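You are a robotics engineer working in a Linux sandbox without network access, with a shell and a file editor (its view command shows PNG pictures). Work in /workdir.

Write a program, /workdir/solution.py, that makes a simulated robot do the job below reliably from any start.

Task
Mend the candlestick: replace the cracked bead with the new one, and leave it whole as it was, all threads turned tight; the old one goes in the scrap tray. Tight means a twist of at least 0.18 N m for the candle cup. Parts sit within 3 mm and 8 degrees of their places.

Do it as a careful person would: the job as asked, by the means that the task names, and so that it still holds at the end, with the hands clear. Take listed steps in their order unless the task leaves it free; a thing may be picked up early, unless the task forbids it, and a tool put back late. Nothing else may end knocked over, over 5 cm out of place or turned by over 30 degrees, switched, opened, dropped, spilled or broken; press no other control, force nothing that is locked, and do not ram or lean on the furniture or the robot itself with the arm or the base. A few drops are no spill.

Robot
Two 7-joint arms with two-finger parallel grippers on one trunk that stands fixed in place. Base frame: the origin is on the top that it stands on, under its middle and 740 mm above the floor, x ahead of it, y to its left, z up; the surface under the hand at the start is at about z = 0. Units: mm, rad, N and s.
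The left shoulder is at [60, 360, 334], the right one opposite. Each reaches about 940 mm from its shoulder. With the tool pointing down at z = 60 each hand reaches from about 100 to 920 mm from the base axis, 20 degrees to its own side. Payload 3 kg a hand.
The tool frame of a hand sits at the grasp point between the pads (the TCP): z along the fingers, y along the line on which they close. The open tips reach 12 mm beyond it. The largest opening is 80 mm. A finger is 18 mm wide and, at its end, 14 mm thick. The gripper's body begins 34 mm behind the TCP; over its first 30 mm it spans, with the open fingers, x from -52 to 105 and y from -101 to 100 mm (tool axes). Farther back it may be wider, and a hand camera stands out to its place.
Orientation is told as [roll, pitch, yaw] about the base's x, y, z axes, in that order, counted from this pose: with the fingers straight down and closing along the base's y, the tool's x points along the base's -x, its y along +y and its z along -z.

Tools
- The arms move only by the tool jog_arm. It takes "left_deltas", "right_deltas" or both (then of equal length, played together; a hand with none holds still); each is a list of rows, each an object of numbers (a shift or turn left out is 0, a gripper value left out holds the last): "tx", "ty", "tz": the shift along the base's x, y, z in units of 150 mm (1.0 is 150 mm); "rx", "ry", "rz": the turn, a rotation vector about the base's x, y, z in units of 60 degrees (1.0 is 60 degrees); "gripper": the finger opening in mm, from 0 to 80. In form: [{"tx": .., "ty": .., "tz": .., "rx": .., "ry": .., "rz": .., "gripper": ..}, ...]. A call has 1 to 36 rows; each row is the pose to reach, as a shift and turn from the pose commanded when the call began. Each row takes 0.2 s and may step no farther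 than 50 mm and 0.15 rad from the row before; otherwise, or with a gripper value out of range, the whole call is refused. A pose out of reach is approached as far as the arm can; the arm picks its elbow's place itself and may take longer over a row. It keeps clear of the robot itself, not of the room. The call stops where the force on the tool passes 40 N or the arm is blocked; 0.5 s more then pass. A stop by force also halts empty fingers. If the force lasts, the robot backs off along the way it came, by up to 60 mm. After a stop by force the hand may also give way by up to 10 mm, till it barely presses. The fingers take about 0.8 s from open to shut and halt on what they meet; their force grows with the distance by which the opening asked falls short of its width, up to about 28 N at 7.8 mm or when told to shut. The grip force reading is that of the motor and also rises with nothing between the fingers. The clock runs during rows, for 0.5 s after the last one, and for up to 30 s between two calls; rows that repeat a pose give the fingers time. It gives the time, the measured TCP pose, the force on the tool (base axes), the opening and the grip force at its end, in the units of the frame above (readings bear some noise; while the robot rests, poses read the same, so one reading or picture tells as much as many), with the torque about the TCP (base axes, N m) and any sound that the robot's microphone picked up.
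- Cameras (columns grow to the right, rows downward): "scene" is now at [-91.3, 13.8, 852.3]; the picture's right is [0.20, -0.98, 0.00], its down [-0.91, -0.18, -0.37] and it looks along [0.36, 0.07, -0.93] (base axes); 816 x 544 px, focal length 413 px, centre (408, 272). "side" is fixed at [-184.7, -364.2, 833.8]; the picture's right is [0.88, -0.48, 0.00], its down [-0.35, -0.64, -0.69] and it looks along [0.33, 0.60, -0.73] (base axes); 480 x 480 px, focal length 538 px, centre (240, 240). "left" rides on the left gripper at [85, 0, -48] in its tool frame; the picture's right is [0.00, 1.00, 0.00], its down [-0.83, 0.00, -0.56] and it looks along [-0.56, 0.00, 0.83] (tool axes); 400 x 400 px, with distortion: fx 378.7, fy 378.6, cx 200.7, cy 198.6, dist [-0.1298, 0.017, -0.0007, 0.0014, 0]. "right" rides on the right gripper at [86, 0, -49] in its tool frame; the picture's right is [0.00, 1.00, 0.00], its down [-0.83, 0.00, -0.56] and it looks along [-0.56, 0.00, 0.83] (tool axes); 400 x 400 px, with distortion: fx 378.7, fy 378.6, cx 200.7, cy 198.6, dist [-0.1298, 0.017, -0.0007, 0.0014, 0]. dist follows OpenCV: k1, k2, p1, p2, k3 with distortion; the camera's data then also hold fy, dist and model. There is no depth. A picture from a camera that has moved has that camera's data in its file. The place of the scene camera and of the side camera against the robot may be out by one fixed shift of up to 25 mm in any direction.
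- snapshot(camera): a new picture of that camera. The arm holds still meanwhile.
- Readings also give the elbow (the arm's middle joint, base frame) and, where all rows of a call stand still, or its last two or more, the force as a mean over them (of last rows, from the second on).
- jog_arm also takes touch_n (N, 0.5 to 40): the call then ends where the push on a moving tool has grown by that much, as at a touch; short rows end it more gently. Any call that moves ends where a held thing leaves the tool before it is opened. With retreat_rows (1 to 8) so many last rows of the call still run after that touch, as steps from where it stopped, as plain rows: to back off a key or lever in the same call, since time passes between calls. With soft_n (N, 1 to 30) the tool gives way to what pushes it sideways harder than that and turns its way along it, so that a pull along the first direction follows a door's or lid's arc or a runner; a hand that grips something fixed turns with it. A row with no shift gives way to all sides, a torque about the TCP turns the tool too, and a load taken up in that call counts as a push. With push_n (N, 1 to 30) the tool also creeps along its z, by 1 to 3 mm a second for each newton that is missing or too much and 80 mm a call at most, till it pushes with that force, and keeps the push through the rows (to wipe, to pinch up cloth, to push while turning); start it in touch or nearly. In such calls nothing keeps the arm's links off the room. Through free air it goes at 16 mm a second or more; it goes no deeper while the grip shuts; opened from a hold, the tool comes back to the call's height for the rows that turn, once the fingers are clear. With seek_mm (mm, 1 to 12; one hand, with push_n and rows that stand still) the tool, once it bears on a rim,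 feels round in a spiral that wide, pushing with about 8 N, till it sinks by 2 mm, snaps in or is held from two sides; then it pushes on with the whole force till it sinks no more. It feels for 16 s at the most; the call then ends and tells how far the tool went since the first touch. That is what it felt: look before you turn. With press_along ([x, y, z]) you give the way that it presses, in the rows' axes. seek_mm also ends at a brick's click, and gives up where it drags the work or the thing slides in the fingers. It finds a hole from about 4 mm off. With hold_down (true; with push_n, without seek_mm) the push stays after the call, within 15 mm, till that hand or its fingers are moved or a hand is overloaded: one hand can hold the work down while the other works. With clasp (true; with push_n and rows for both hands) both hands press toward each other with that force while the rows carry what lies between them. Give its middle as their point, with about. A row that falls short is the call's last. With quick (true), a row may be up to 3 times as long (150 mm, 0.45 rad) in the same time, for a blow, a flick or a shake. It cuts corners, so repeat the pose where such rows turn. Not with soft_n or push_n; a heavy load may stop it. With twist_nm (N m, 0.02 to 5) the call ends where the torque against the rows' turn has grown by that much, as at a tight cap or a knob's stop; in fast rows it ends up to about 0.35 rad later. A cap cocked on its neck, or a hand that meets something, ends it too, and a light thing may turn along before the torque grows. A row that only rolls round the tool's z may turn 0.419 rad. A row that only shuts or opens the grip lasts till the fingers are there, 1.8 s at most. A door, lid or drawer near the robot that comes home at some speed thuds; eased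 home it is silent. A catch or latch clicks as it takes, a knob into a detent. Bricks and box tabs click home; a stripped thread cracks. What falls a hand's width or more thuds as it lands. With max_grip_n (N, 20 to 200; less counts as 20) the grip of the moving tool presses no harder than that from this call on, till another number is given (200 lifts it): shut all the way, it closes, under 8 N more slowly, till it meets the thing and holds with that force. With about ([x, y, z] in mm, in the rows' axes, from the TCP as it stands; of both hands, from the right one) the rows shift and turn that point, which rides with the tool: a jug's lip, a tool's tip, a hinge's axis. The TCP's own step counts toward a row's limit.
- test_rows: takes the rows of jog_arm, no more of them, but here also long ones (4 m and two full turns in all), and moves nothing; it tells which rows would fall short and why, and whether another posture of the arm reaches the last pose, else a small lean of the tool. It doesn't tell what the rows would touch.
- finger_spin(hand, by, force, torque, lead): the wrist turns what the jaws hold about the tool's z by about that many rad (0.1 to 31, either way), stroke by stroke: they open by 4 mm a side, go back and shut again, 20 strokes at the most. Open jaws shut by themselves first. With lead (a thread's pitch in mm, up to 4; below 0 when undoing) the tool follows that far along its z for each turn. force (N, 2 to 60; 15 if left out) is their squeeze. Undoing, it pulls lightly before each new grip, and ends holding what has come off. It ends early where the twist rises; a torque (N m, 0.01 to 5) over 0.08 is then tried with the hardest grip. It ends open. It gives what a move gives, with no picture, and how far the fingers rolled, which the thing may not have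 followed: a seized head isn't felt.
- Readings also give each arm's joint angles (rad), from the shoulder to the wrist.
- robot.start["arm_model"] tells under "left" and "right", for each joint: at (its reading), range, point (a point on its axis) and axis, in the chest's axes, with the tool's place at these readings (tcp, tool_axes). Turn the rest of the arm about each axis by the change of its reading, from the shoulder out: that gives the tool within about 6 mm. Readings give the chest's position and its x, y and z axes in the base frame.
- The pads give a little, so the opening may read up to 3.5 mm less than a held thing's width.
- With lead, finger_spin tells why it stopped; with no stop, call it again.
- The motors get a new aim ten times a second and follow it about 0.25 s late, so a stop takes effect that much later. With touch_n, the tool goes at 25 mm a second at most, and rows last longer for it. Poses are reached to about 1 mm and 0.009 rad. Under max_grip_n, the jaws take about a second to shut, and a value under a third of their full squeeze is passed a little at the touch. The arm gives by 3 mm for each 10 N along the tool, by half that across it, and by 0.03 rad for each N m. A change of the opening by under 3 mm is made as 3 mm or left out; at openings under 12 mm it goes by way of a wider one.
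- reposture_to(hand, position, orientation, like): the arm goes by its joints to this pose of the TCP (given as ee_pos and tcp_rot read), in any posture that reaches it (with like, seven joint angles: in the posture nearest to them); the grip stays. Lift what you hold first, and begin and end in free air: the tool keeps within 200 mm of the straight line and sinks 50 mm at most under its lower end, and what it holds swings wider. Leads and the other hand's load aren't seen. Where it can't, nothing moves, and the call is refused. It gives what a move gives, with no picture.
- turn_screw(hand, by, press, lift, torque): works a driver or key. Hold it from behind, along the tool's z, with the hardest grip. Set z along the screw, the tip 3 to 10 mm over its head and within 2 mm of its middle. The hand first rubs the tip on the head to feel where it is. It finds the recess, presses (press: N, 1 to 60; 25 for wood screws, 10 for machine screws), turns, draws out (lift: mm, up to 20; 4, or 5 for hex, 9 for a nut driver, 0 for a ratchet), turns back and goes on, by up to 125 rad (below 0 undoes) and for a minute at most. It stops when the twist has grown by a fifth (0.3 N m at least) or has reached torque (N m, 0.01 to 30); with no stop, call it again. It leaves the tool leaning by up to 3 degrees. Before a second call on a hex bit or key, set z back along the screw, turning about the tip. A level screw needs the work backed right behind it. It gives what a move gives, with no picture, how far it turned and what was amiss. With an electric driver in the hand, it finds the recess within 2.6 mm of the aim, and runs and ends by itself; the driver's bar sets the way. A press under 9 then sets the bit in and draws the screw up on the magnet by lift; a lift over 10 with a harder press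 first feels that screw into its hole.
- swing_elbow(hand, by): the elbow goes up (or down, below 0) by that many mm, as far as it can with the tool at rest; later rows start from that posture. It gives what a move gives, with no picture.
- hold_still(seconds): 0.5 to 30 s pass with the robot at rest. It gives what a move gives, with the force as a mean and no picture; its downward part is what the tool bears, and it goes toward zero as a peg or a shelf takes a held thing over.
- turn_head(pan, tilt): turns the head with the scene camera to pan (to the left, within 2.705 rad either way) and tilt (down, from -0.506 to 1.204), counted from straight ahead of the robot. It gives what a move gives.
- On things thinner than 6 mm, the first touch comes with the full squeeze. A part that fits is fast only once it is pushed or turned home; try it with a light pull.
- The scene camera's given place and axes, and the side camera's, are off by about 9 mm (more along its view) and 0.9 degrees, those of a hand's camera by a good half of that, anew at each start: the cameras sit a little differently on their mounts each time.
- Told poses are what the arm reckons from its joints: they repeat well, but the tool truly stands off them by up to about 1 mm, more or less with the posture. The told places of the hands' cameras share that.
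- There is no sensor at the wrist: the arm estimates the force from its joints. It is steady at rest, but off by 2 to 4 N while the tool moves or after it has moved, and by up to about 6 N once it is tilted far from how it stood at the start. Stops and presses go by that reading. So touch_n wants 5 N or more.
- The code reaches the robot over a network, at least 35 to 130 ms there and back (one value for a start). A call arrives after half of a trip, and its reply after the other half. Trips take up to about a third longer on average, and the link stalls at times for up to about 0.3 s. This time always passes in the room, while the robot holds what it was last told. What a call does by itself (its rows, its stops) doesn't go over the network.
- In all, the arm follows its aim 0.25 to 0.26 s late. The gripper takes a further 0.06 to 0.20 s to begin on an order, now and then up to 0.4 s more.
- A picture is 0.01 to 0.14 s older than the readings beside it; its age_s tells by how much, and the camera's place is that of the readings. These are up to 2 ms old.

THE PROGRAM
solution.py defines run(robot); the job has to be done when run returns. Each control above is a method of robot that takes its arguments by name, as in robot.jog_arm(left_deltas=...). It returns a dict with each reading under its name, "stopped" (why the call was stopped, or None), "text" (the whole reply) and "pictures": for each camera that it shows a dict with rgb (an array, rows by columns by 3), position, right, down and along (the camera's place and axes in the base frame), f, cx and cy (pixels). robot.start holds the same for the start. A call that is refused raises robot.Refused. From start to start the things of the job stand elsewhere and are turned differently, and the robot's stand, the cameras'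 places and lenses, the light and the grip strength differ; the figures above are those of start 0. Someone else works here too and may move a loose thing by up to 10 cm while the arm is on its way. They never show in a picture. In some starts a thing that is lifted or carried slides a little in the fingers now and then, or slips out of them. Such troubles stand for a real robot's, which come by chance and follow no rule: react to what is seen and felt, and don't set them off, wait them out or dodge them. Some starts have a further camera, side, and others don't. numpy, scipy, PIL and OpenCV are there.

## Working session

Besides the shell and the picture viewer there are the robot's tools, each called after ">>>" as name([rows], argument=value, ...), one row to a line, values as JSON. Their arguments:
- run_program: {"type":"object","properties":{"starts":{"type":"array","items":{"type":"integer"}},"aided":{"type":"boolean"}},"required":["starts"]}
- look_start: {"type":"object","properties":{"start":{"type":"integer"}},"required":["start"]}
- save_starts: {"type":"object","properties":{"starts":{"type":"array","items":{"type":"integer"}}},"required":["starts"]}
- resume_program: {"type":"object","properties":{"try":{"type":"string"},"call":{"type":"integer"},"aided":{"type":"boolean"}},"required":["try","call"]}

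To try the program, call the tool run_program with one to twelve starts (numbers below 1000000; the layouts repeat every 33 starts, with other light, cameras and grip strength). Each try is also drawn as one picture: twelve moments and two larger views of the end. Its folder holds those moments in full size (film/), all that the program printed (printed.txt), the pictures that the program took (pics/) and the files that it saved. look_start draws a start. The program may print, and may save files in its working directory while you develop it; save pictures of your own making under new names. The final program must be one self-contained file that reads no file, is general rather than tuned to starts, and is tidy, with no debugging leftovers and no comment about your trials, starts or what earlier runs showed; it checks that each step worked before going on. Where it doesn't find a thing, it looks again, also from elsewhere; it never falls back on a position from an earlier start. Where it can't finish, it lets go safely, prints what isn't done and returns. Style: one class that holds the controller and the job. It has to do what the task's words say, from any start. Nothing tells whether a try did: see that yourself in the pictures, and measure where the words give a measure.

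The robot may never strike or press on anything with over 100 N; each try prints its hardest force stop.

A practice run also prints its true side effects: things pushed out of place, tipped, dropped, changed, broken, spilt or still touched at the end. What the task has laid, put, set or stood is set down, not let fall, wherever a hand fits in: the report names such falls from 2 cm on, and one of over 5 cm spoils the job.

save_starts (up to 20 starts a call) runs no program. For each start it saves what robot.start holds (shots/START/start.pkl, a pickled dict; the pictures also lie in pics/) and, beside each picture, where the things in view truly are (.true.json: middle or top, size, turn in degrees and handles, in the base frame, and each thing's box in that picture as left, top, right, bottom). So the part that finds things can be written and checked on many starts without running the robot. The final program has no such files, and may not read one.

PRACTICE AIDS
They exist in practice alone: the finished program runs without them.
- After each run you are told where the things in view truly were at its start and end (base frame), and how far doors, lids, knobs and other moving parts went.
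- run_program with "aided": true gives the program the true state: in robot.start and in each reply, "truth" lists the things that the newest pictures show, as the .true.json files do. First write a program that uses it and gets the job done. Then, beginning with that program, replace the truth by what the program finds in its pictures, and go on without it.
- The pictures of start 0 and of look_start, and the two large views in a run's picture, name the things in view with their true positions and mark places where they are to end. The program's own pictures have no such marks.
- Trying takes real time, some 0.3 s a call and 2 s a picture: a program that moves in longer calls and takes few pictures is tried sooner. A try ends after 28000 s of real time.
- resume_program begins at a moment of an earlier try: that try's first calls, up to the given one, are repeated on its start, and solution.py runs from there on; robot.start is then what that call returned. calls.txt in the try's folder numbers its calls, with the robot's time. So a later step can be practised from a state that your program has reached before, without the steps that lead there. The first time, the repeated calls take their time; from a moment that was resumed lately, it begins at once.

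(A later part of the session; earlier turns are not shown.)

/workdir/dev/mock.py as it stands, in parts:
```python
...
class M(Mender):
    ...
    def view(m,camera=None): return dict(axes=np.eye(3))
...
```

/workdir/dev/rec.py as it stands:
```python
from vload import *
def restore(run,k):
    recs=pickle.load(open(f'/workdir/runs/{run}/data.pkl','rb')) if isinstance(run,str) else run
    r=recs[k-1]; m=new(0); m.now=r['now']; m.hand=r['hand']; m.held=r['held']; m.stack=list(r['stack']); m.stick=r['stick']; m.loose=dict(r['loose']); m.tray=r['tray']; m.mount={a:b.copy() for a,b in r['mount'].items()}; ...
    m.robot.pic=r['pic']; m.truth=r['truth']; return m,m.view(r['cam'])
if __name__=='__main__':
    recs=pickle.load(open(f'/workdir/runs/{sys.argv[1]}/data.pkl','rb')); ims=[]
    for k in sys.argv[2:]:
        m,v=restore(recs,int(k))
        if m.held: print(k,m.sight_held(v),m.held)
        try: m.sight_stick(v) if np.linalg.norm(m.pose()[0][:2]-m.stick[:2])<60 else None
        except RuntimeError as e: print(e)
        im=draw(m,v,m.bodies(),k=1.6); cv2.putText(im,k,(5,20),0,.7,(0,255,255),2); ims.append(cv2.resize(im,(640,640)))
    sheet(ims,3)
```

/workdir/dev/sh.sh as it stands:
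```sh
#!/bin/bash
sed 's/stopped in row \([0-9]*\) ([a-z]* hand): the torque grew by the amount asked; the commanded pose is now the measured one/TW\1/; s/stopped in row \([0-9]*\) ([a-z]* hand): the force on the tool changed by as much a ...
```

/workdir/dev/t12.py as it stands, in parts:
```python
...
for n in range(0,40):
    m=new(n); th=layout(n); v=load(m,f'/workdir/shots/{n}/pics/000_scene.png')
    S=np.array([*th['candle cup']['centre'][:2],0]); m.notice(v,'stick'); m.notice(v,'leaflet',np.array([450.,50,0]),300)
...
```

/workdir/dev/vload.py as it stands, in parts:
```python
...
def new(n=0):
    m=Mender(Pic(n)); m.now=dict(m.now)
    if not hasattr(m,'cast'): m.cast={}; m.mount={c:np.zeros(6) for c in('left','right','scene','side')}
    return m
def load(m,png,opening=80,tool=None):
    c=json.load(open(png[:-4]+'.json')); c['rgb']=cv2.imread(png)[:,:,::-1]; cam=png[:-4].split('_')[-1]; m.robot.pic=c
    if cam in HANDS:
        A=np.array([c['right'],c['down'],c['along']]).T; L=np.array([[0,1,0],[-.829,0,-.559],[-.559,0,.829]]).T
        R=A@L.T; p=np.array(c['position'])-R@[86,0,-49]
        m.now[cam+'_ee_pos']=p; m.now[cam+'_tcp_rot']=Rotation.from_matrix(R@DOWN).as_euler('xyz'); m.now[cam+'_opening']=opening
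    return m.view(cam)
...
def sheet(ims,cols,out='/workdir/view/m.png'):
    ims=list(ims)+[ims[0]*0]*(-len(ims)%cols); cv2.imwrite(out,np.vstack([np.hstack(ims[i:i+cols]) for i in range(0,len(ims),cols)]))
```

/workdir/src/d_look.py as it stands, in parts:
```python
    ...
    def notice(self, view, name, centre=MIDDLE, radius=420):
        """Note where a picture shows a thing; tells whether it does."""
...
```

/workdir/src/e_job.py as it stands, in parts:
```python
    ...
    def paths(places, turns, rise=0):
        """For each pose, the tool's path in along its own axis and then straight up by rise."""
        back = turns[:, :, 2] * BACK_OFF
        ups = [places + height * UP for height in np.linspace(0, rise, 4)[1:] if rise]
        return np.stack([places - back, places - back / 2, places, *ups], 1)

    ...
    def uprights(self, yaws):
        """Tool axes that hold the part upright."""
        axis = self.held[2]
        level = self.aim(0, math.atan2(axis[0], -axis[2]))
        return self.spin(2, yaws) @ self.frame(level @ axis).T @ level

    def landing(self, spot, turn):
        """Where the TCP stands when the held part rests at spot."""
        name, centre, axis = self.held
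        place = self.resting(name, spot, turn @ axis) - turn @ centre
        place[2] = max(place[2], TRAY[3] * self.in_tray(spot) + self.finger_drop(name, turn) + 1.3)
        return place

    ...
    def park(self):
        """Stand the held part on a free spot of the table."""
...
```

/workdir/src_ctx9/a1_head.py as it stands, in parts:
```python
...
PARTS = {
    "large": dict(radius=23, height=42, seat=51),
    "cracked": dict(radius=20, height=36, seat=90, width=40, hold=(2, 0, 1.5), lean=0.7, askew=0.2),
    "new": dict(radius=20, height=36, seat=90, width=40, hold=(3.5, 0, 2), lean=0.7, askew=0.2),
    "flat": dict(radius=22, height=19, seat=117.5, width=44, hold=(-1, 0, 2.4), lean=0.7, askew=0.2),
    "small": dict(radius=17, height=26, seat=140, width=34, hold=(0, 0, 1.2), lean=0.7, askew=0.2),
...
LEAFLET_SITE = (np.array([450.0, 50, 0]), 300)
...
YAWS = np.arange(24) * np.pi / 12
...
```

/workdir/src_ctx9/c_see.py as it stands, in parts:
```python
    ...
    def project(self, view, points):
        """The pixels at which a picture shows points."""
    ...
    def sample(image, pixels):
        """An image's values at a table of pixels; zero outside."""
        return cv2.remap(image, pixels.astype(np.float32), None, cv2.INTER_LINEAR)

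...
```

View /workdir/runs/043_start142/film.png

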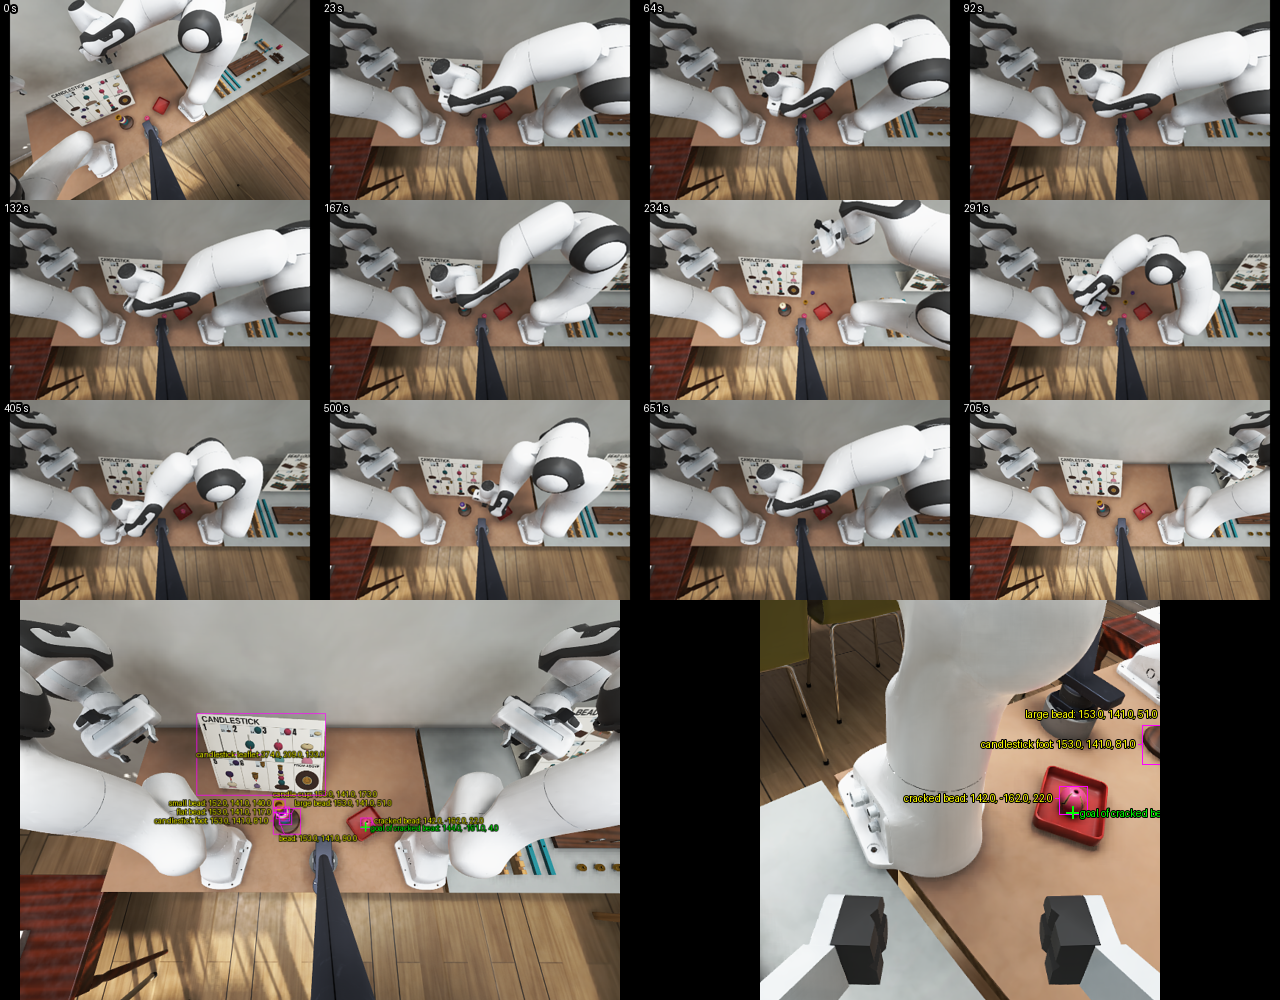

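```bash
cd /workdir; ls runs/043_start142 runs/043_start142/film; dev/sh.sh 043_start142 260 | grep -E "push_n|wound|^\[[0-9]+\] t=.*(thread|park|pick|scrap|take)" | sed 's/\[[-0-9.,]*\] None//' | cut -c1-230 | tail -60
```

```text
runs/043_start142:
calls.txt
data.pkl
film
film.png
log.txt
pics
printed.txt
solution.py

runs/043_start142/film:
00_0s.png
01_23s.png
02_64s.png
03_92s.png
04_132s.png
05_167s.png
06_234s.png
07_291s.png
08_405s.png
09_500s.png
10_651s.png
11_705s.png
[26] {'push_n': 14.0} p[155.6,128.1,179.5] yaw 1.16 F[1.7,-5.2,12.0] M[-0.09,0.12,0.06] op 29.4   foot [156,128,81] y-56 t0 cup [156,128,173] y-7 t0
[35] {'push_n': 14.0} p[155.5,128.4,180.1] yaw -1.83 F[-0.1,-6.2,10.2] M[0.25,0.18,-0.05] op 29.4   foot [156,129,81] y-56 t0 cup [156,129,174] y173 t0
[45] {'push_n': 14.0} p[155.9,129.3,180.6] yaw -1.83 F[1.1,-6.1,15.4] M[-0.04,-0.07,-0.02] op 29.4   foot [156,129,81] y-56 t0 cup [156,129,174] y-7 t0
[55] {'push_n': 14.0} p[156.1,129.2,181.0] yaw -1.31 F[1.5,-6.0,11.1] M[0.13,0.1,-0.07] op 29.4   foot [157,130,81] y-55 t0 cup [157,130,175] y173 t0
[66] {'push_n': 14.0} p[156.3,129.5,181.8] yaw -1.31 F[0.9,-5.9,14.6] M[-0.09,-0.12,-0.02] op 29.4   foot [157,130,81] y-55 t0 cup [157,130,175] y-8 t0
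[77] {'push_n': 14.0} p[156.0,129.6,181.5] yaw -2.10 F[2.4,-5.9,14.4] M[-0.14,0.05,-0.06] op 29.4   foot [157,130,81] y-54 t0 cup [157,130,175] y173 t0
[88] {'push_n': 14.0} p[155.9,130.5,182.6] yaw -2.10 F[2.0,-3.6,13.2] M[-0.37,-0.02,0.1] op 29.4   foot [157,130,81] y-54 t0 cup [157,130,176] y-8 t0
[99] {'push_n': 14.0} p[156.4,131.2,182.3] yaw -2.10 F[0.3,-6.7,14.1] M[-0.14,-0.23,-0.09] op 29.4   foot [157,130,81] y-54 t0 cup [157,131,176] y173 t0
[103] t=184 cpu=15 park () right
[113] t=200 cpu=17 take_bead (small) right
[122] t=215 cpu=18 park () right
[133] t=230 cpu=20 take_bead (flat) right
[143] t=247 cpu=21 park () right
[159] t=272 cpu=28 take_bead (cracked) right
[170] t=295 cpu=30 scrap () right
[180] t=308 cpu=32 pick (new) right
[188] t=322 cpu=34 thread () right
[198] t=337 cpu=35 pick (flat) right
[209] t=355 cpu=36 park () right
[219] t=368 cpu=37 pick (flat) right
[231] t=390 cpu=38 park () right
[241] t=403 cpu=40 pick (flat) right
[249] t=414 cpu=41 park () right
[260] t=428 cpu=43 pick (flat) right
[268] t=441 cpu=44 thread () right
[279] t=457 cpu=45 pick (small) right
[288] t=470 cpu=47 thread () right
[300] t=487 cpu=49 pick (cup) right
[309] t=502 cpu=50 thread () right
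[326] {'push_n': 14.0} p[157.0,131.0,182.6] yaw 0.26 F[-2.9,-8.2,14.1] M[-0.11,0.03,-0.04] op 29.4   foot [157,131,81] y-54 t0 cup [157,131,175] y129 t0
wound 3.14 twists () M [-0.04,-0.03,-0.16] rel 183.0
[337] {'push_n': 14.0} p[156.8,131.3,181.8] yaw 0.27 F[-1.3,-6.6,16.2] M[-0.2,0.18,0.01] op 29.4   foot [157,131,81] y-54 t0 cup [157,131,175] y-51 t0
wound 6.28 twists () M [0.0,0.02,-0.09] rel 3.0
[348] {'push_n': 14.0} p[157.0,131.5,180.9] yaw 0.26 F[0.3,-8.9,14.8] M[-0.08,0.16,0.03] op 29.4   foot [157,131,81] y-54 t0 cup [157,131,174] y130 t0
wound 9.42 twists () M [0.04,0.02,-0.1] rel 184.0
[359] {'push_n': 14.0} p[157.1,132.1,180.8] yaw 0.26 F[-2.6,-5.4,10.7] M[-0.13,-0.24,-0.01] op 29.4   foot [157,132,81] y-55 t0 cup [157,132,174] y-50 t0
wound 12.57 twists () M [0.03,0.05,-0.13] rel 5.0
[370] {'push_n': 14.0} p[155.9,132.3,179.6] yaw 0.26 F[-1.0,-6.5,12.5] M[-0.52,-0.12,-0.09] op 29.4   foot [157,132,81] y-55 t0 cup [157,132,173] y130 t0
wound 15.71 twists () M [-0.11,-0.11,-0.16] rel 185.0
[381] {'push_n': 14.0} p[155.9,133.4,179.2] yaw 0.26 F[-3.0,-5.2,13.6] M[-0.12,-0.09,0.05] op 29.4   foot [156,133,81] y-57 t0 cup [156,133,173] y-50 t0
wound 18.85 twists () M [0.0,0.0,-0.04] rel 7.0
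[391] {'push_n': 14.0} p[153.5,135.6,179.3] yaw 0.87 F[-1.0,-3.5,12.6] M[0.15,0.16,0.09] op 29.8   foot [154,135,81] y-62 t0 cup [154,135,173] y-75 t0
wound 19.30 twists () M [-0.08,-0.08,-0.11] rel 347.0
[411] {'push_n': 14.0} p[152.5,138.3,179.4] yaw -0.17 F[1.0,-3.1,15.0] M[0.0,0.05,0.3] op 29.8   foot [154,138,81] y-69 t0 cup [154,138,173] y-100 t0
wound 19.75 twists (0.39) M [-0.09,-0.09,-0.06] rel 329.0
[422] {'push_n': 14.0} p[152.6,140.6,179.4] yaw -2.82 F[0.7,-3.2,14.8] M[-0.02,-0.01,0.54] op 29.8   foot [153,141,81] y-75 t0 cup [153,141,173] y-110 t0
wound 19.97 twists (0.49) M [0.04,-0.12,0] rel 325.0
```

```bash
cd /workdir; dev/sh.sh 043_start142 200 | awk '/take_bead \(flat\)/{p=1} /pick \(small\)/{p=0} p' | grep -v "^fit\|picture\|touch_n\|^locate" ; echo; dev/sh.sh 043_start140 230 | awk '/pick \(small\)/{p=1} /pick \(cup\)/{p=0} p' | grep -v "^locate"
```

```text
[133] t=230 cpu=20 take_bead (flat) right
route 3
entered row 4 q [1.01,0.62,0.34,1.65,0.0,1.58,0.31] p [175.3,165.5,165.7] t=238
stick [155.86,130.44,0.0] top [155.83,130.46,117.5] true [157,130,81] y-54 t0 [157,130,118] y-54 t0
seized (flat,[-1.03,0.0,2.53],[0.64,-0.0,-0.76]) op 41.4 grip 38.9 true [156,130,118] y-54 t0 foot [157,130,81] y-54 t0
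[143] t=247 cpu=21 park () right
route 5
[147] reposture_to REFUSED it found no way there; nothing moved
hop False from [0.6,0.85,1.29,2.05,-0.86,1.68,0.04] to [0.73,0.97,1.11,1.96,-0.97,1.7,0.15] got  room 29 18
route 3
hop True from [0.53,0.81,1.33,2.06,-0.85,1.7,-0.0] to [0.24,1.13,1.43,2.1,-0.8,1.36,-0.18] got [0.25,1.07,1.4,2.11,-0.74,1.32,-0.21] room 52 58
hop True from [0.25,1.07,1.4,2.11,-0.74,1.32,-0.21] to [-0.06,1.46,1.52,2.14,-0.75,1.02,-0.35] got [-0.06,1.41,1.51,2.15,-0.7,0.99,-0.37] room 39 52
entered row 124 q [0.83,1.01,1.01,1.84,-0.91,1.65,0.2] p [40.2,124.5,61.8] t=264
held True (flat,[-0.77,-0.1,1.75],[0.64,-0.0,-0.76]) world [40.56,124.08,59.97] tilt 0.2 true [41,124,59] y6 t0
loose flat ([59.48,85.84,9.5],[-0.0,-0.0,1.0]) true [60,86,10] y6 t0
[159] t=272 cpu=28 take_bead (cracked) right
route 3
entered row 4 q [0.87,0.71,0.51,1.65,-0.11,1.53,0.38] p [176.1,166.2,135.5] t=285
stick [155.79,130.59,0.0] top [155.78,130.5,90.0] true [157,130,81] y-54 t0 [157,130,90] y-54 t0
seized (cracked,[2.22,0.0,1.34],[0.64,-0.0,-0.77]) op 38.2 grip 39.5 true [156,130,90] y-54 t0 foot [157,130,81] y-54 t0
[170] t=295 cpu=30 scrap () right
route 3
entered row 1 q [0.96,0.13,-0.11,2.79,0.49,0.9,0.15] p [184.1,-147.1,67.3] t=300
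held True (cracked,[3.23,0.56,0.86],[0.64,-0.0,-0.77]) world [181.03,-147.35,68.71] tilt 0.2 true [182,-148,68] y-99 t0
loose cracked ([141.39,-161.51,22.0],[-0.0,-0.0,1.0]) true [142,-162,22] y-99 t0
[180] t=308 cpu=32 pick (new) right
entered row 1335 q [1.09,0.25,0.13,2.52,0.45,0.85,0.16] p [139.7,-1.0,71.8] t=313
loose new ([106.85,-19.15,18.0],[-0.0,-0.0,1.0]) true [108,-20,18] y134 t0
seized (new,[1.88,-0.0,4.05],[0.52,0.11,-0.85]) op 38.2 grip 39.7 true [107,-19,18] y134 t0 foot [157,130,81] y-54 t0
[188] t=322 cpu=34 thread () right
entered row 22 q [0.96,0.03,0.26,2.48,0.93,0.66,0.94] p [187.5,113.9,192.2] t=325
held True (new,[2.5,0.26,4.2],[0.52,0.11,-0.85]) world [184.02,116.51,189.95] tilt 0.1 true [185,116,190] y66 t0
stick [156.12,130.76,0.0] top [156.15,130.77,51.0] true [157,130,81] y-54 t0 [157,130,51] y-54 t0
[198] t=337 cpu=35 pick (flat) right
route 5
entered row 42 q [0.29,0.83,1.16,2.34,-0.94,0.9,-2.04] p [66.2,97.0,73.4] t=346
loose flat ([59.48,85.49,9.5],[0.0,-0.0,1.0]) true [60,86,10] y6 t0
seized (flat,[-0.56,0.0,5.21],[-0.2,0.0,-0.98]) op 41.9 grip 39.9 true [60,86,10] y6 t0 foot [157,130,81] y-54 t0
[209] t=355 cpu=36 park () right
route 3
entered row 11 q [-0.03,0.75,1.26,2.53,-1.3,0.95,-3.49] p [168.2,36.0,73.6] t=360
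held True (flat,[0.63,0.81,4.23],[-0.2,0.0,-0.98]) world [168.79,36.6,69.33] tilt 0.1 true [170,36,69] y96 t0
loose flat ([180.63,28.71,9.5],[-0.0,-0.0,1.0]) true [181,28,10] y96 t0
[219] t=368 cpu=37 pick (flat) right
route 4
hop True from [-0.33,0.61,1.67,2.58,-1.06,1.11,-3.18] to [-0.65,0.42,1.92,2.65,-0.7,1.08,-2.4] got [-0.61,0.46,1.88,2.64,-0.73,1.11,-2.37] room 67 88
entered row 104 q [0.46,0.25,0.71,2.68,0.67,0.3,1.02] p [198.3,18.7,72.2] t=381
loose flat ([180.61,28.98,9.5],[-0.0,-0.0,1.0]) true [181,28,10] y96 t0
seized (flat,[-2.09,-0.0,6.05],[0.34,-0.0,-0.94]) op 41.9 grip 40.4 true [182,29,10] y96 t0 foot [157,130,81] y-54 t0
[231] t=390 cpu=38 park () right
route 3
entered row 13 q [1.07,0.51,0.5,2.18,0.09,0.69,0.94] p [18.4,160.4,72.5] t=395
held True (flat,[-1.86,1.2,5.29],[0.34,-0.0,-0.94]) world [17.75,161.39,66.89] tilt 0.2 true [19,161,66] y156 t0
loose flat ([0.87,150.43,9.5],[-0.0,-0.0,1.0]) true [2,150,10] y156 t0
[241] t=403 cpu=40 pick (flat) right
entered row 154 q [1.09,0.55,0.51,2.11,-0.02,0.79,0.79] p [15.5,164.6,71.8] t=406
loose flat ([0.75,150.53,9.5],[-0.0,-0.0,1.0]) true [2,150,10] y156 t0
seized (flat,[-2.43,-0.0,5.71],[0.34,0.0,-0.94]) op 41.9 grip 39.4 true [1,151,10] y156 t0 foot [157,130,81] y-54 t0
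[249] t=414 cpu=41 park () right
route 4
entered row 24 q [0.54,0.07,0.27,2.81,0.46,0.55,0.39] p [260.4,-120.0,71.8] t=420
held True (flat,[-1.45,0.74,4.97],[0.34,0.0,-0.94]) world [260.07,-119.25,66.63] tilt 0.1 true [261,-120,66] y110 t0
loose flat ([239.97,-120.16,9.5],[-0.0,-0.0,1.0]) true [240,-121,10] y111 t0
[260] t=428 cpu=43 pick (flat) right
entered row 115 q [0.28,0.15,0.39,2.74,0.6,0.7,0.39] p [270.9,-128.6,67.4] t=432
loose flat ([239.75,-120.14,9.5],[-0.0,-0.0,1.0]) true [240,-121,10] y111 t0
seized (flat,[-3.13,-0.0,5.58],[0.52,-0.0,-0.85]) op 41.9 grip 40.0 true [241,-120,10] y110 t0 foot [157,130,81] y-54 t0
[268] t=441 cpu=44 thread () right
route 3
entered row 21 q [0.77,0.01,0.48,2.52,0.99,0.58,1.2] p [179.1,108.2,188.0] t=446
held True (flat,[-2.99,0.06,5.54],[0.52,-0.0,-0.85]) world [178.91,108.46,181.72] tilt 0.1 true [179,108,181] y81 t0
stick [156.16,130.73,0.0] top [156.2,130.48,90.0] true [157,130,81] y-54 t0 [157,130,90] y66 t0

[299] t=443 cpu=31 pick (small) right
entered row 226 q [0.44,0.35,0.47,2.52,0.98,0.66,0.54] p [244.8,12.2,61.7] t=446
[301] picture 45 right
loose small ([210.49,32.26,13.0],[0.0,-0.0,1.0]) true [211,33,13] y-132 t0
[304] {'touch_n': 10} p[211.3,31.5,16.4] yaw -0.53 F[0.9,-1.9,-0.6] M[0.37,0.17,-0.23] op 49.8  None 
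seized (small,[-1.18,0.0,3.45],[0.64,0.0,-0.77]) op 32.3 grip 25.9 true [210,32,13] y-132 t0 foot [164,242,81] y-118 t0
[306] t=453 cpu=33 thread () right
entered row 22 q [0.59,0.42,0.66,2.09,0.69,0.73,1.19] p [192.3,225.9,188.8] t=455
[308] picture 46 right
held True (small,[-1.71,-0.66,2.68],[0.64,0.0,-0.77]) world [191.62,225.54,185.65] tilt 0.1 true [191,226,185] y-131 t0
fit [0.27,-0.19,-0.0,0.0,0.0,0.0,0.0,-0.08,-0.38] support [1.0,0.0,0.0,1.0,0.5]
stick [163.67,242.32,0.0] top [163.6,241.94,117.5] true [164,242,81] y-118 t0 [164,243,118] y-119 t0
[311] {'touch_n': 12} p[164.2,243.2,175.0] yaw -0.52 F[2.4,-0.8,-1.2] M[0.12,0.19,-0.07] op 32.3 [0.653,0.468,0.663,2.07,0.688,0.663,1.22] TOUCH8
Trouble: the small bead didn't go down the rod.
[312] t=462 cpu=34 thread () right
route 3
entered row 0 q [1.07,0.54,0.13,1.73,0.61,1.24,0.87] p [195.7,243.0,188.4] t=465
[316] picture 47 right
held True (small,[0.42,-0.53,1.71],[0.72,-0.0,-0.7]) world [194.28,242.48,187.36] tilt 5.7 true [194,243,185] y-102 t5
fit [-0.75,0.19,0.0,0.0,-0.0,-0.0,0.0,0.26,-0.31] support [1.0,0.0,0.0,0.98,0.34]
stick [162.92,242.51,0.0] top [163.18,242.2,117.5] true [164,242,81] y-118 t0 [164,243,118] y-119 t0
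[319] {'touch_n': 12} p[164.9,242.9,167.4] yaw -0.01 F[2.0,0.1,2.3] M[-0.01,-0.11,-0.03] op 32.3  None 
[320] {'touch_n': 10} p[165.2,242.8,162.0] yaw -0.01 F[0.9,-0.8,3.3] M[0.06,-0.16,-0.32] op 32.3 [1.054,0.588,0.171,1.747,0.684,1.234,0.841] TOUCH3
[321] {'touch_n': 10} p[164.8,242.6,143.0] yaw 0.00 F[4.3,-1.9,3.2] M[0.23,-0.06,-0.22] op 32.3 [1.051,0.621,0.178,1.749,0.693,1.206,0.813] TOUCH5
[322] {'touch_n': 10} p[164.7,244.0,143.1] yaw 0.00 F[3.6,-3.5,7.1] M[0.2,-0.11,-0.08] op 32.3  None 
[325] picture 48 right
fit [-0.16,-0.0,-0.0,0.05,0.02,-0.0,-0.0,0.37,-0.36,0.32,-0.74] support [1.0,0.25,0.0,1.0,0.94,0.38]
```

```bash
cd /workdir; for s in 123 129 134 135 136 137 138 139 140 141 142 143; do echo -n "$s: "; grep -E "^\[[0-9]+\] t=" runs/043_start$s/log.txt | awk '{printf "%s%s ", substr($4,1,4), ($5=="()"?"":substr($5,2,2))}' | sed -E 's/(unsc )+/U /; s/(tigh )+/T /'; echo; done
```

```text
123: surv stan stan stan cali U lift park takesm park takefl park takecr scra scra pickne thre pickfl thre picksm picksm thre pickcu thre T stan 
129: surv stan stan stan cali U lift park takesm park takefl park takecr scra scra pickne pickne park pickne park pickne thre pickfl thre picksm thre pickcu thre T stan 
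134: surv stan stan stan cali U lift park takesm park takefl park takecr scra pickne thre pickfl thre picksm picksm thre pickcu thre T stan 
135: surv stan stan stan cali U lift park takesm park takefl park takecr scra scra pickne thre pickfl thre picksm thre pickcu thre T stan 
136: surv stan stan stan cali U lift park takesm park takefl park takecr scra pickne pickne thre pickfl thre picksm thre pickcu thre T stan 
137: surv stan stan stan cali U lift park takesm park takefl park takecr scra pickne thre pickfl thre picksm thre pickcu thre T stan 
138: surv stan stan stan cali U lift park takesm park takefl park takecr scra scra pickne park pickne park pickne park pickne thre pickfl thre picksm thre pickcu thre T stan 
139: surv stan stan stan cali U lift park takesm park takefl park takecr scra scra pickne pickne pickne thre pickfl thre picksm thre pickcu thre T stan 
140: surv stan stan stan cali U lift park takesm park takefl park takecr scra scra pickne thre pickfl thre picksm thre thre pickcu thre T stan 
141: surv stan stan stan cali U lift park takesm park takefl park takecr scra pickne thre pickfl thre picksm thre pickcu thre T stan 
142: surv stan stan stan cali U lift park takesm park takefl park takecr scra pickne thre pickfl park pickfl park pickfl park pickfl thre picksm thre pickcu thre T stan 
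143: surv stan stan stan cali U lift park takesm park takefl park takecr scra pickne pickne thre pickfl thre picksm thre pickcu thre T stan 
```

```bash
cd /workdir/dev; grep -n "picture\|t=.*park\|^   loose" ../runs/043_start142/log.txt | sed -n 1,60p | cut -c1-120 | tail -48; cat > t47.py <<'E'
from rec import *
recs=pickle.load(open(f'/workdir/runs/{sys.argv[1]}/data.pkl','rb'))
m,v=restore(recs,int(sys.argv[2]))
r0=[r for r in recs if r['cam']=='scene'][0]; m.robot.pic=r0['pic']; m.overview=m.view('scene'); m.notice(m.overview,'leaflet',*LEAFLET_SITE)
print(m.held,m.loose,m.tray,m.leaflet,m.stack)
def carry(spots,costs):
    (name, _, axis), yaws = m.held, YAWS[::2]
    turns=m.uprights(yaws)
    places = np.array([m.landing(spot, turn) for spot in spots for turn in turns])
    turns, extra = np.tile(turns, (len(spots), 1, 1)), np.repeat(costs, len(yaws))
    ways = m.ways(m.paths(places, turns), turns[:, None], None, PARTS[name]["width"] + 14, extra)
    for i,s in enumerate(spots):
        w=[c for c,row,_ in ways if row//len(yaws)==i]
        print(s[:2],round(costs[i],1),len({row for c,row,_ in ways if row//len(yaws)==i}),round(min(w),1) if w else None)
    raise SystemExit
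m.carry=carry; m.park()
E

```

```text
96:      [94] picture 13 right
103:      [102] picture 14 right
106:[103] t=184 cpu=15 park () right
109:      [107] picture 15 right
114:      [113] picture 16 right
116:   loose cup ([210.37, -29.09, 20.0], [-0.0, -0.0, 1.0]) true [211, -30, 20] y-7 t0
120:      [117] picture 17 right
125:[122] t=215 cpu=18 park () right
128:      [127] picture 18 right
133:      [133] picture 19 right
135:   loose small ([299.51, -89.61, 13.0], [0.0, -0.0, 1.0]) true [300, -90, 13] y-173 t0
139:      [138] picture 20 right
144:[143] t=247 cpu=21 park () right
152:      [153] picture 21 right
157:      [159] picture 22 right
159:   loose flat ([59.48, 85.84, 9.5], [-0.0, -0.0, 1.0]) true [60, 86, 10] y6 t0
163:      [165] picture 23 right
171:      [174] picture 24 right
177:      [180] picture 25 right
179:   loose cracked ([141.39, -161.51, 22.0], [-0.0, -0.0, 1.0]) true [142, -162, 22] y-99 t0
183:      [183] picture 26 right
185:   loose new ([106.85, -19.15, 18.0], [-0.0, -0.0, 1.0]) true [108, -20, 18] y134 t0
191:      [191] picture 27 right
196:      [198] picture 28 right
201:      [204] picture 29 right
203:   loose flat ([59.48, 85.49, 9.5], [0.0, -0.0, 1.0]) true [60, 86, 10] y6 t0
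206:[209] t=355 cpu=36 park () right
209:      [213] picture 30 right
214:      [219] picture 31 right
216:   loose flat ([180.63, 28.71, 9.5], [-0.0, -0.0, 1.0]) true [181, 28, 10] y96 t0
221:      [226] picture 32 right
223:   loose flat ([180.61, 28.98, 9.5], [-0.0, -0.0, 1.0]) true [181, 28, 10] y96 t0
226:[231] t=390 cpu=38 park () right
229:      [235] picture 33 right
234:      [241] picture 34 right
236:   loose flat ([0.87, 150.43, 9.5], [-0.0, -0.0, 1.0]) true [2, 150, 10] y156 t0
240:      [244] picture 35 right
242:   loose flat ([0.75, 150.53, 9.5], [-0.0, -0.0, 1.0]) true [2, 150, 10] y156 t0
245:[249] t=414 cpu=41 park () right
248:      [254] picture 36 right
253:      [260] picture 37 right
255:   loose flat ([239.97, -120.16, 9.5], [-0.0, -0.0, 1.0]) true [240, -121, 10] y111 t0
259:      [263] picture 38 right
261:   loose flat ([239.75, -120.14, 9.5], [-0.0, -0.0, 1.0]) true [240, -121, 10] y111 t0
267:      [272] picture 39 right
273:      [279] picture 40 right
278:      [283] picture 41 right
280:   loose small ([299.26, -89.41, 13.0], [0.0, -0.0, 1.0]) true [300, -90, 13] y-173 t0
```

```bash
cd /workdir/dev; OMP_NUM_THREADS=1 python3 t47.py 043_start142 21; python3 - <<'E'
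import cv2,pickle
recs=pickle.load(open('/workdir/runs/043_start142/data.pkl','rb'))
im=[r for r in recs if r['cam']=='scene'][0]['pic']['rgb'][:,:,::-1]
cv2.imwrite('/workdir/view/m.png',cv2.resize(im[150:450,200:640],None,fx=2.5,fy=2.5))
E
```

```text
('flat', array([-1.03490895,  0.        ,  2.52844881]), array([ 0.64498221, -0.00152839, -0.76419606])) {'new': (array([108.68922738, -18.10977541,  18.        ]), array([0., 0., 1.])), 'cup': (array([210.36973403, -29.09206878,  20.0000149 ]), array([-1.56847233e-06, -1.01901147e-09,  1.00000000e+00])), 'small': (array([299.50513885, -89.61376714,  13.00000003]), array([ 2.58642915e-09, -9.99999782e-10,  1.00000000e+00]))} (np.float64(144.743105741578), np.float64(-158.08215543348643), np.float64(2.1290496156239915)) (np.float64(380.1461108260615), np.float64(206.01639036335422), np.float64(-1.6590365423907507)) ['large', 'cracked']
[ 30. 150.] 8.0 0 None
[210. 240.] 8.4 0 None
[180.  30.] 8.8 0 None
[ 60. 180.] 9.5 0 None
[210. 300.] 9.8 0 None
[  0. 180.] 9.8 0 None
[ 240. -120.] 10.0 0 None
[   0. -150.] 11.0 0 None
[  0. 120.] 11.2 0 None
[ 90. 210.] 11.7 0 None
[60. 90.] 12.5 1 17.6
[180. 270.] 12.6 0 None
[  30. -180.] 12.9 0 None
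[180. 330.] 14.7 0 None
[ 180. -270.] 16.3 0 None
[  60. -210.] 16.7 0 None
```

View /workdir/view/m.png

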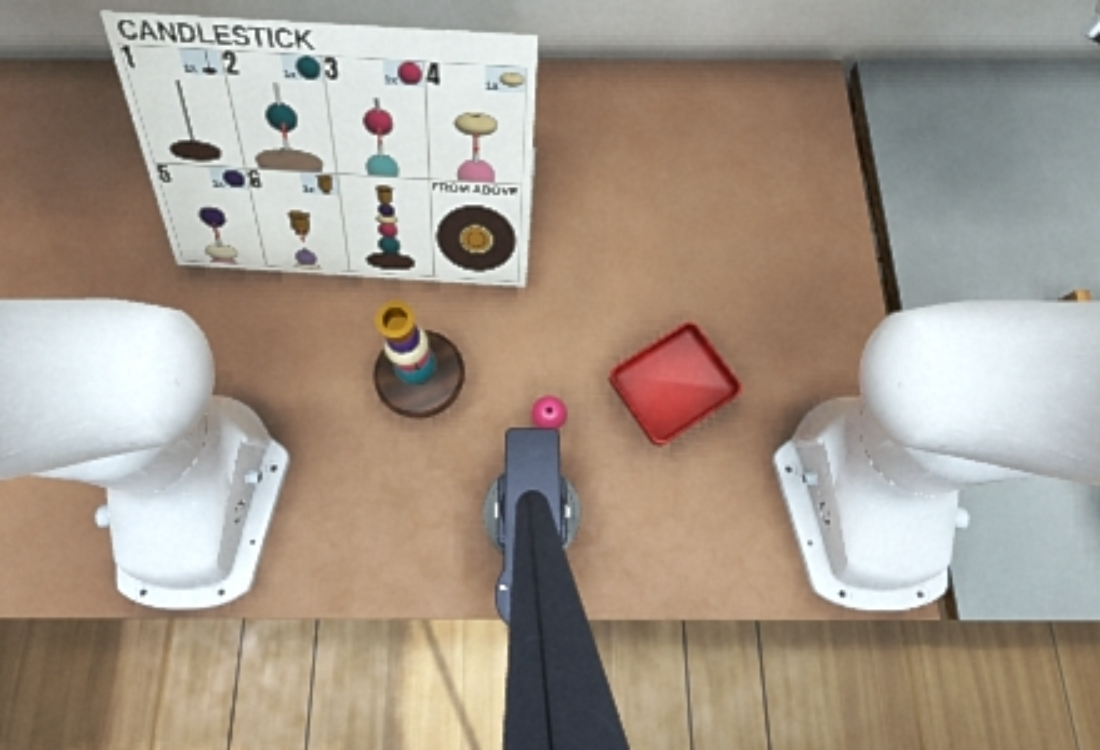

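```bash
cd /workdir/dev; cat > t48.py <<'E'
from rec import *
seen={}
for d in sorted(glob.glob('/workdir/runs/0[234]*_start*'))[::-1]:
    n=int(d.split('start')[-1])%33
    if n in seen or int(d.split('/')[-1][:3])<26: continue
    f=sorted(glob.glob(d+'/pics/*_scene.png'))
    for g in f:
        c=json.load(open(g[:-4]+'.json'))
        if abs(c['right'][0])<0.04 and c['along'][2]<-.9 and not g.endswith('000_scene.png'): seen[n]=g
ims=[]
for n in sorted(seen):
    m=new(0); v=load(m,seen[n]); X,Y=np.meshgrid(np.arange(700,-200,-5),np.arange(600,-600,-5),indexing='ij')
    im=m.sample(v['rgb'],m.project(v,np.stack([X,Y,0*X],-1).astype(float)))[:,:,::-1].astype(np.uint8).copy()
    P=lambda x,y:(int((600-y)/5),int((700-x)/5))
    cv2.rectangle(im,P(400,300),P(0,-300),(0,255,0),1); cv2.putText(im,str(n),(3,14),0,.5,(0,255,255),1); ims.append(im)
print(len(ims)); sheet(ims,6)
E
python3 t48.py
```

```text
33
```

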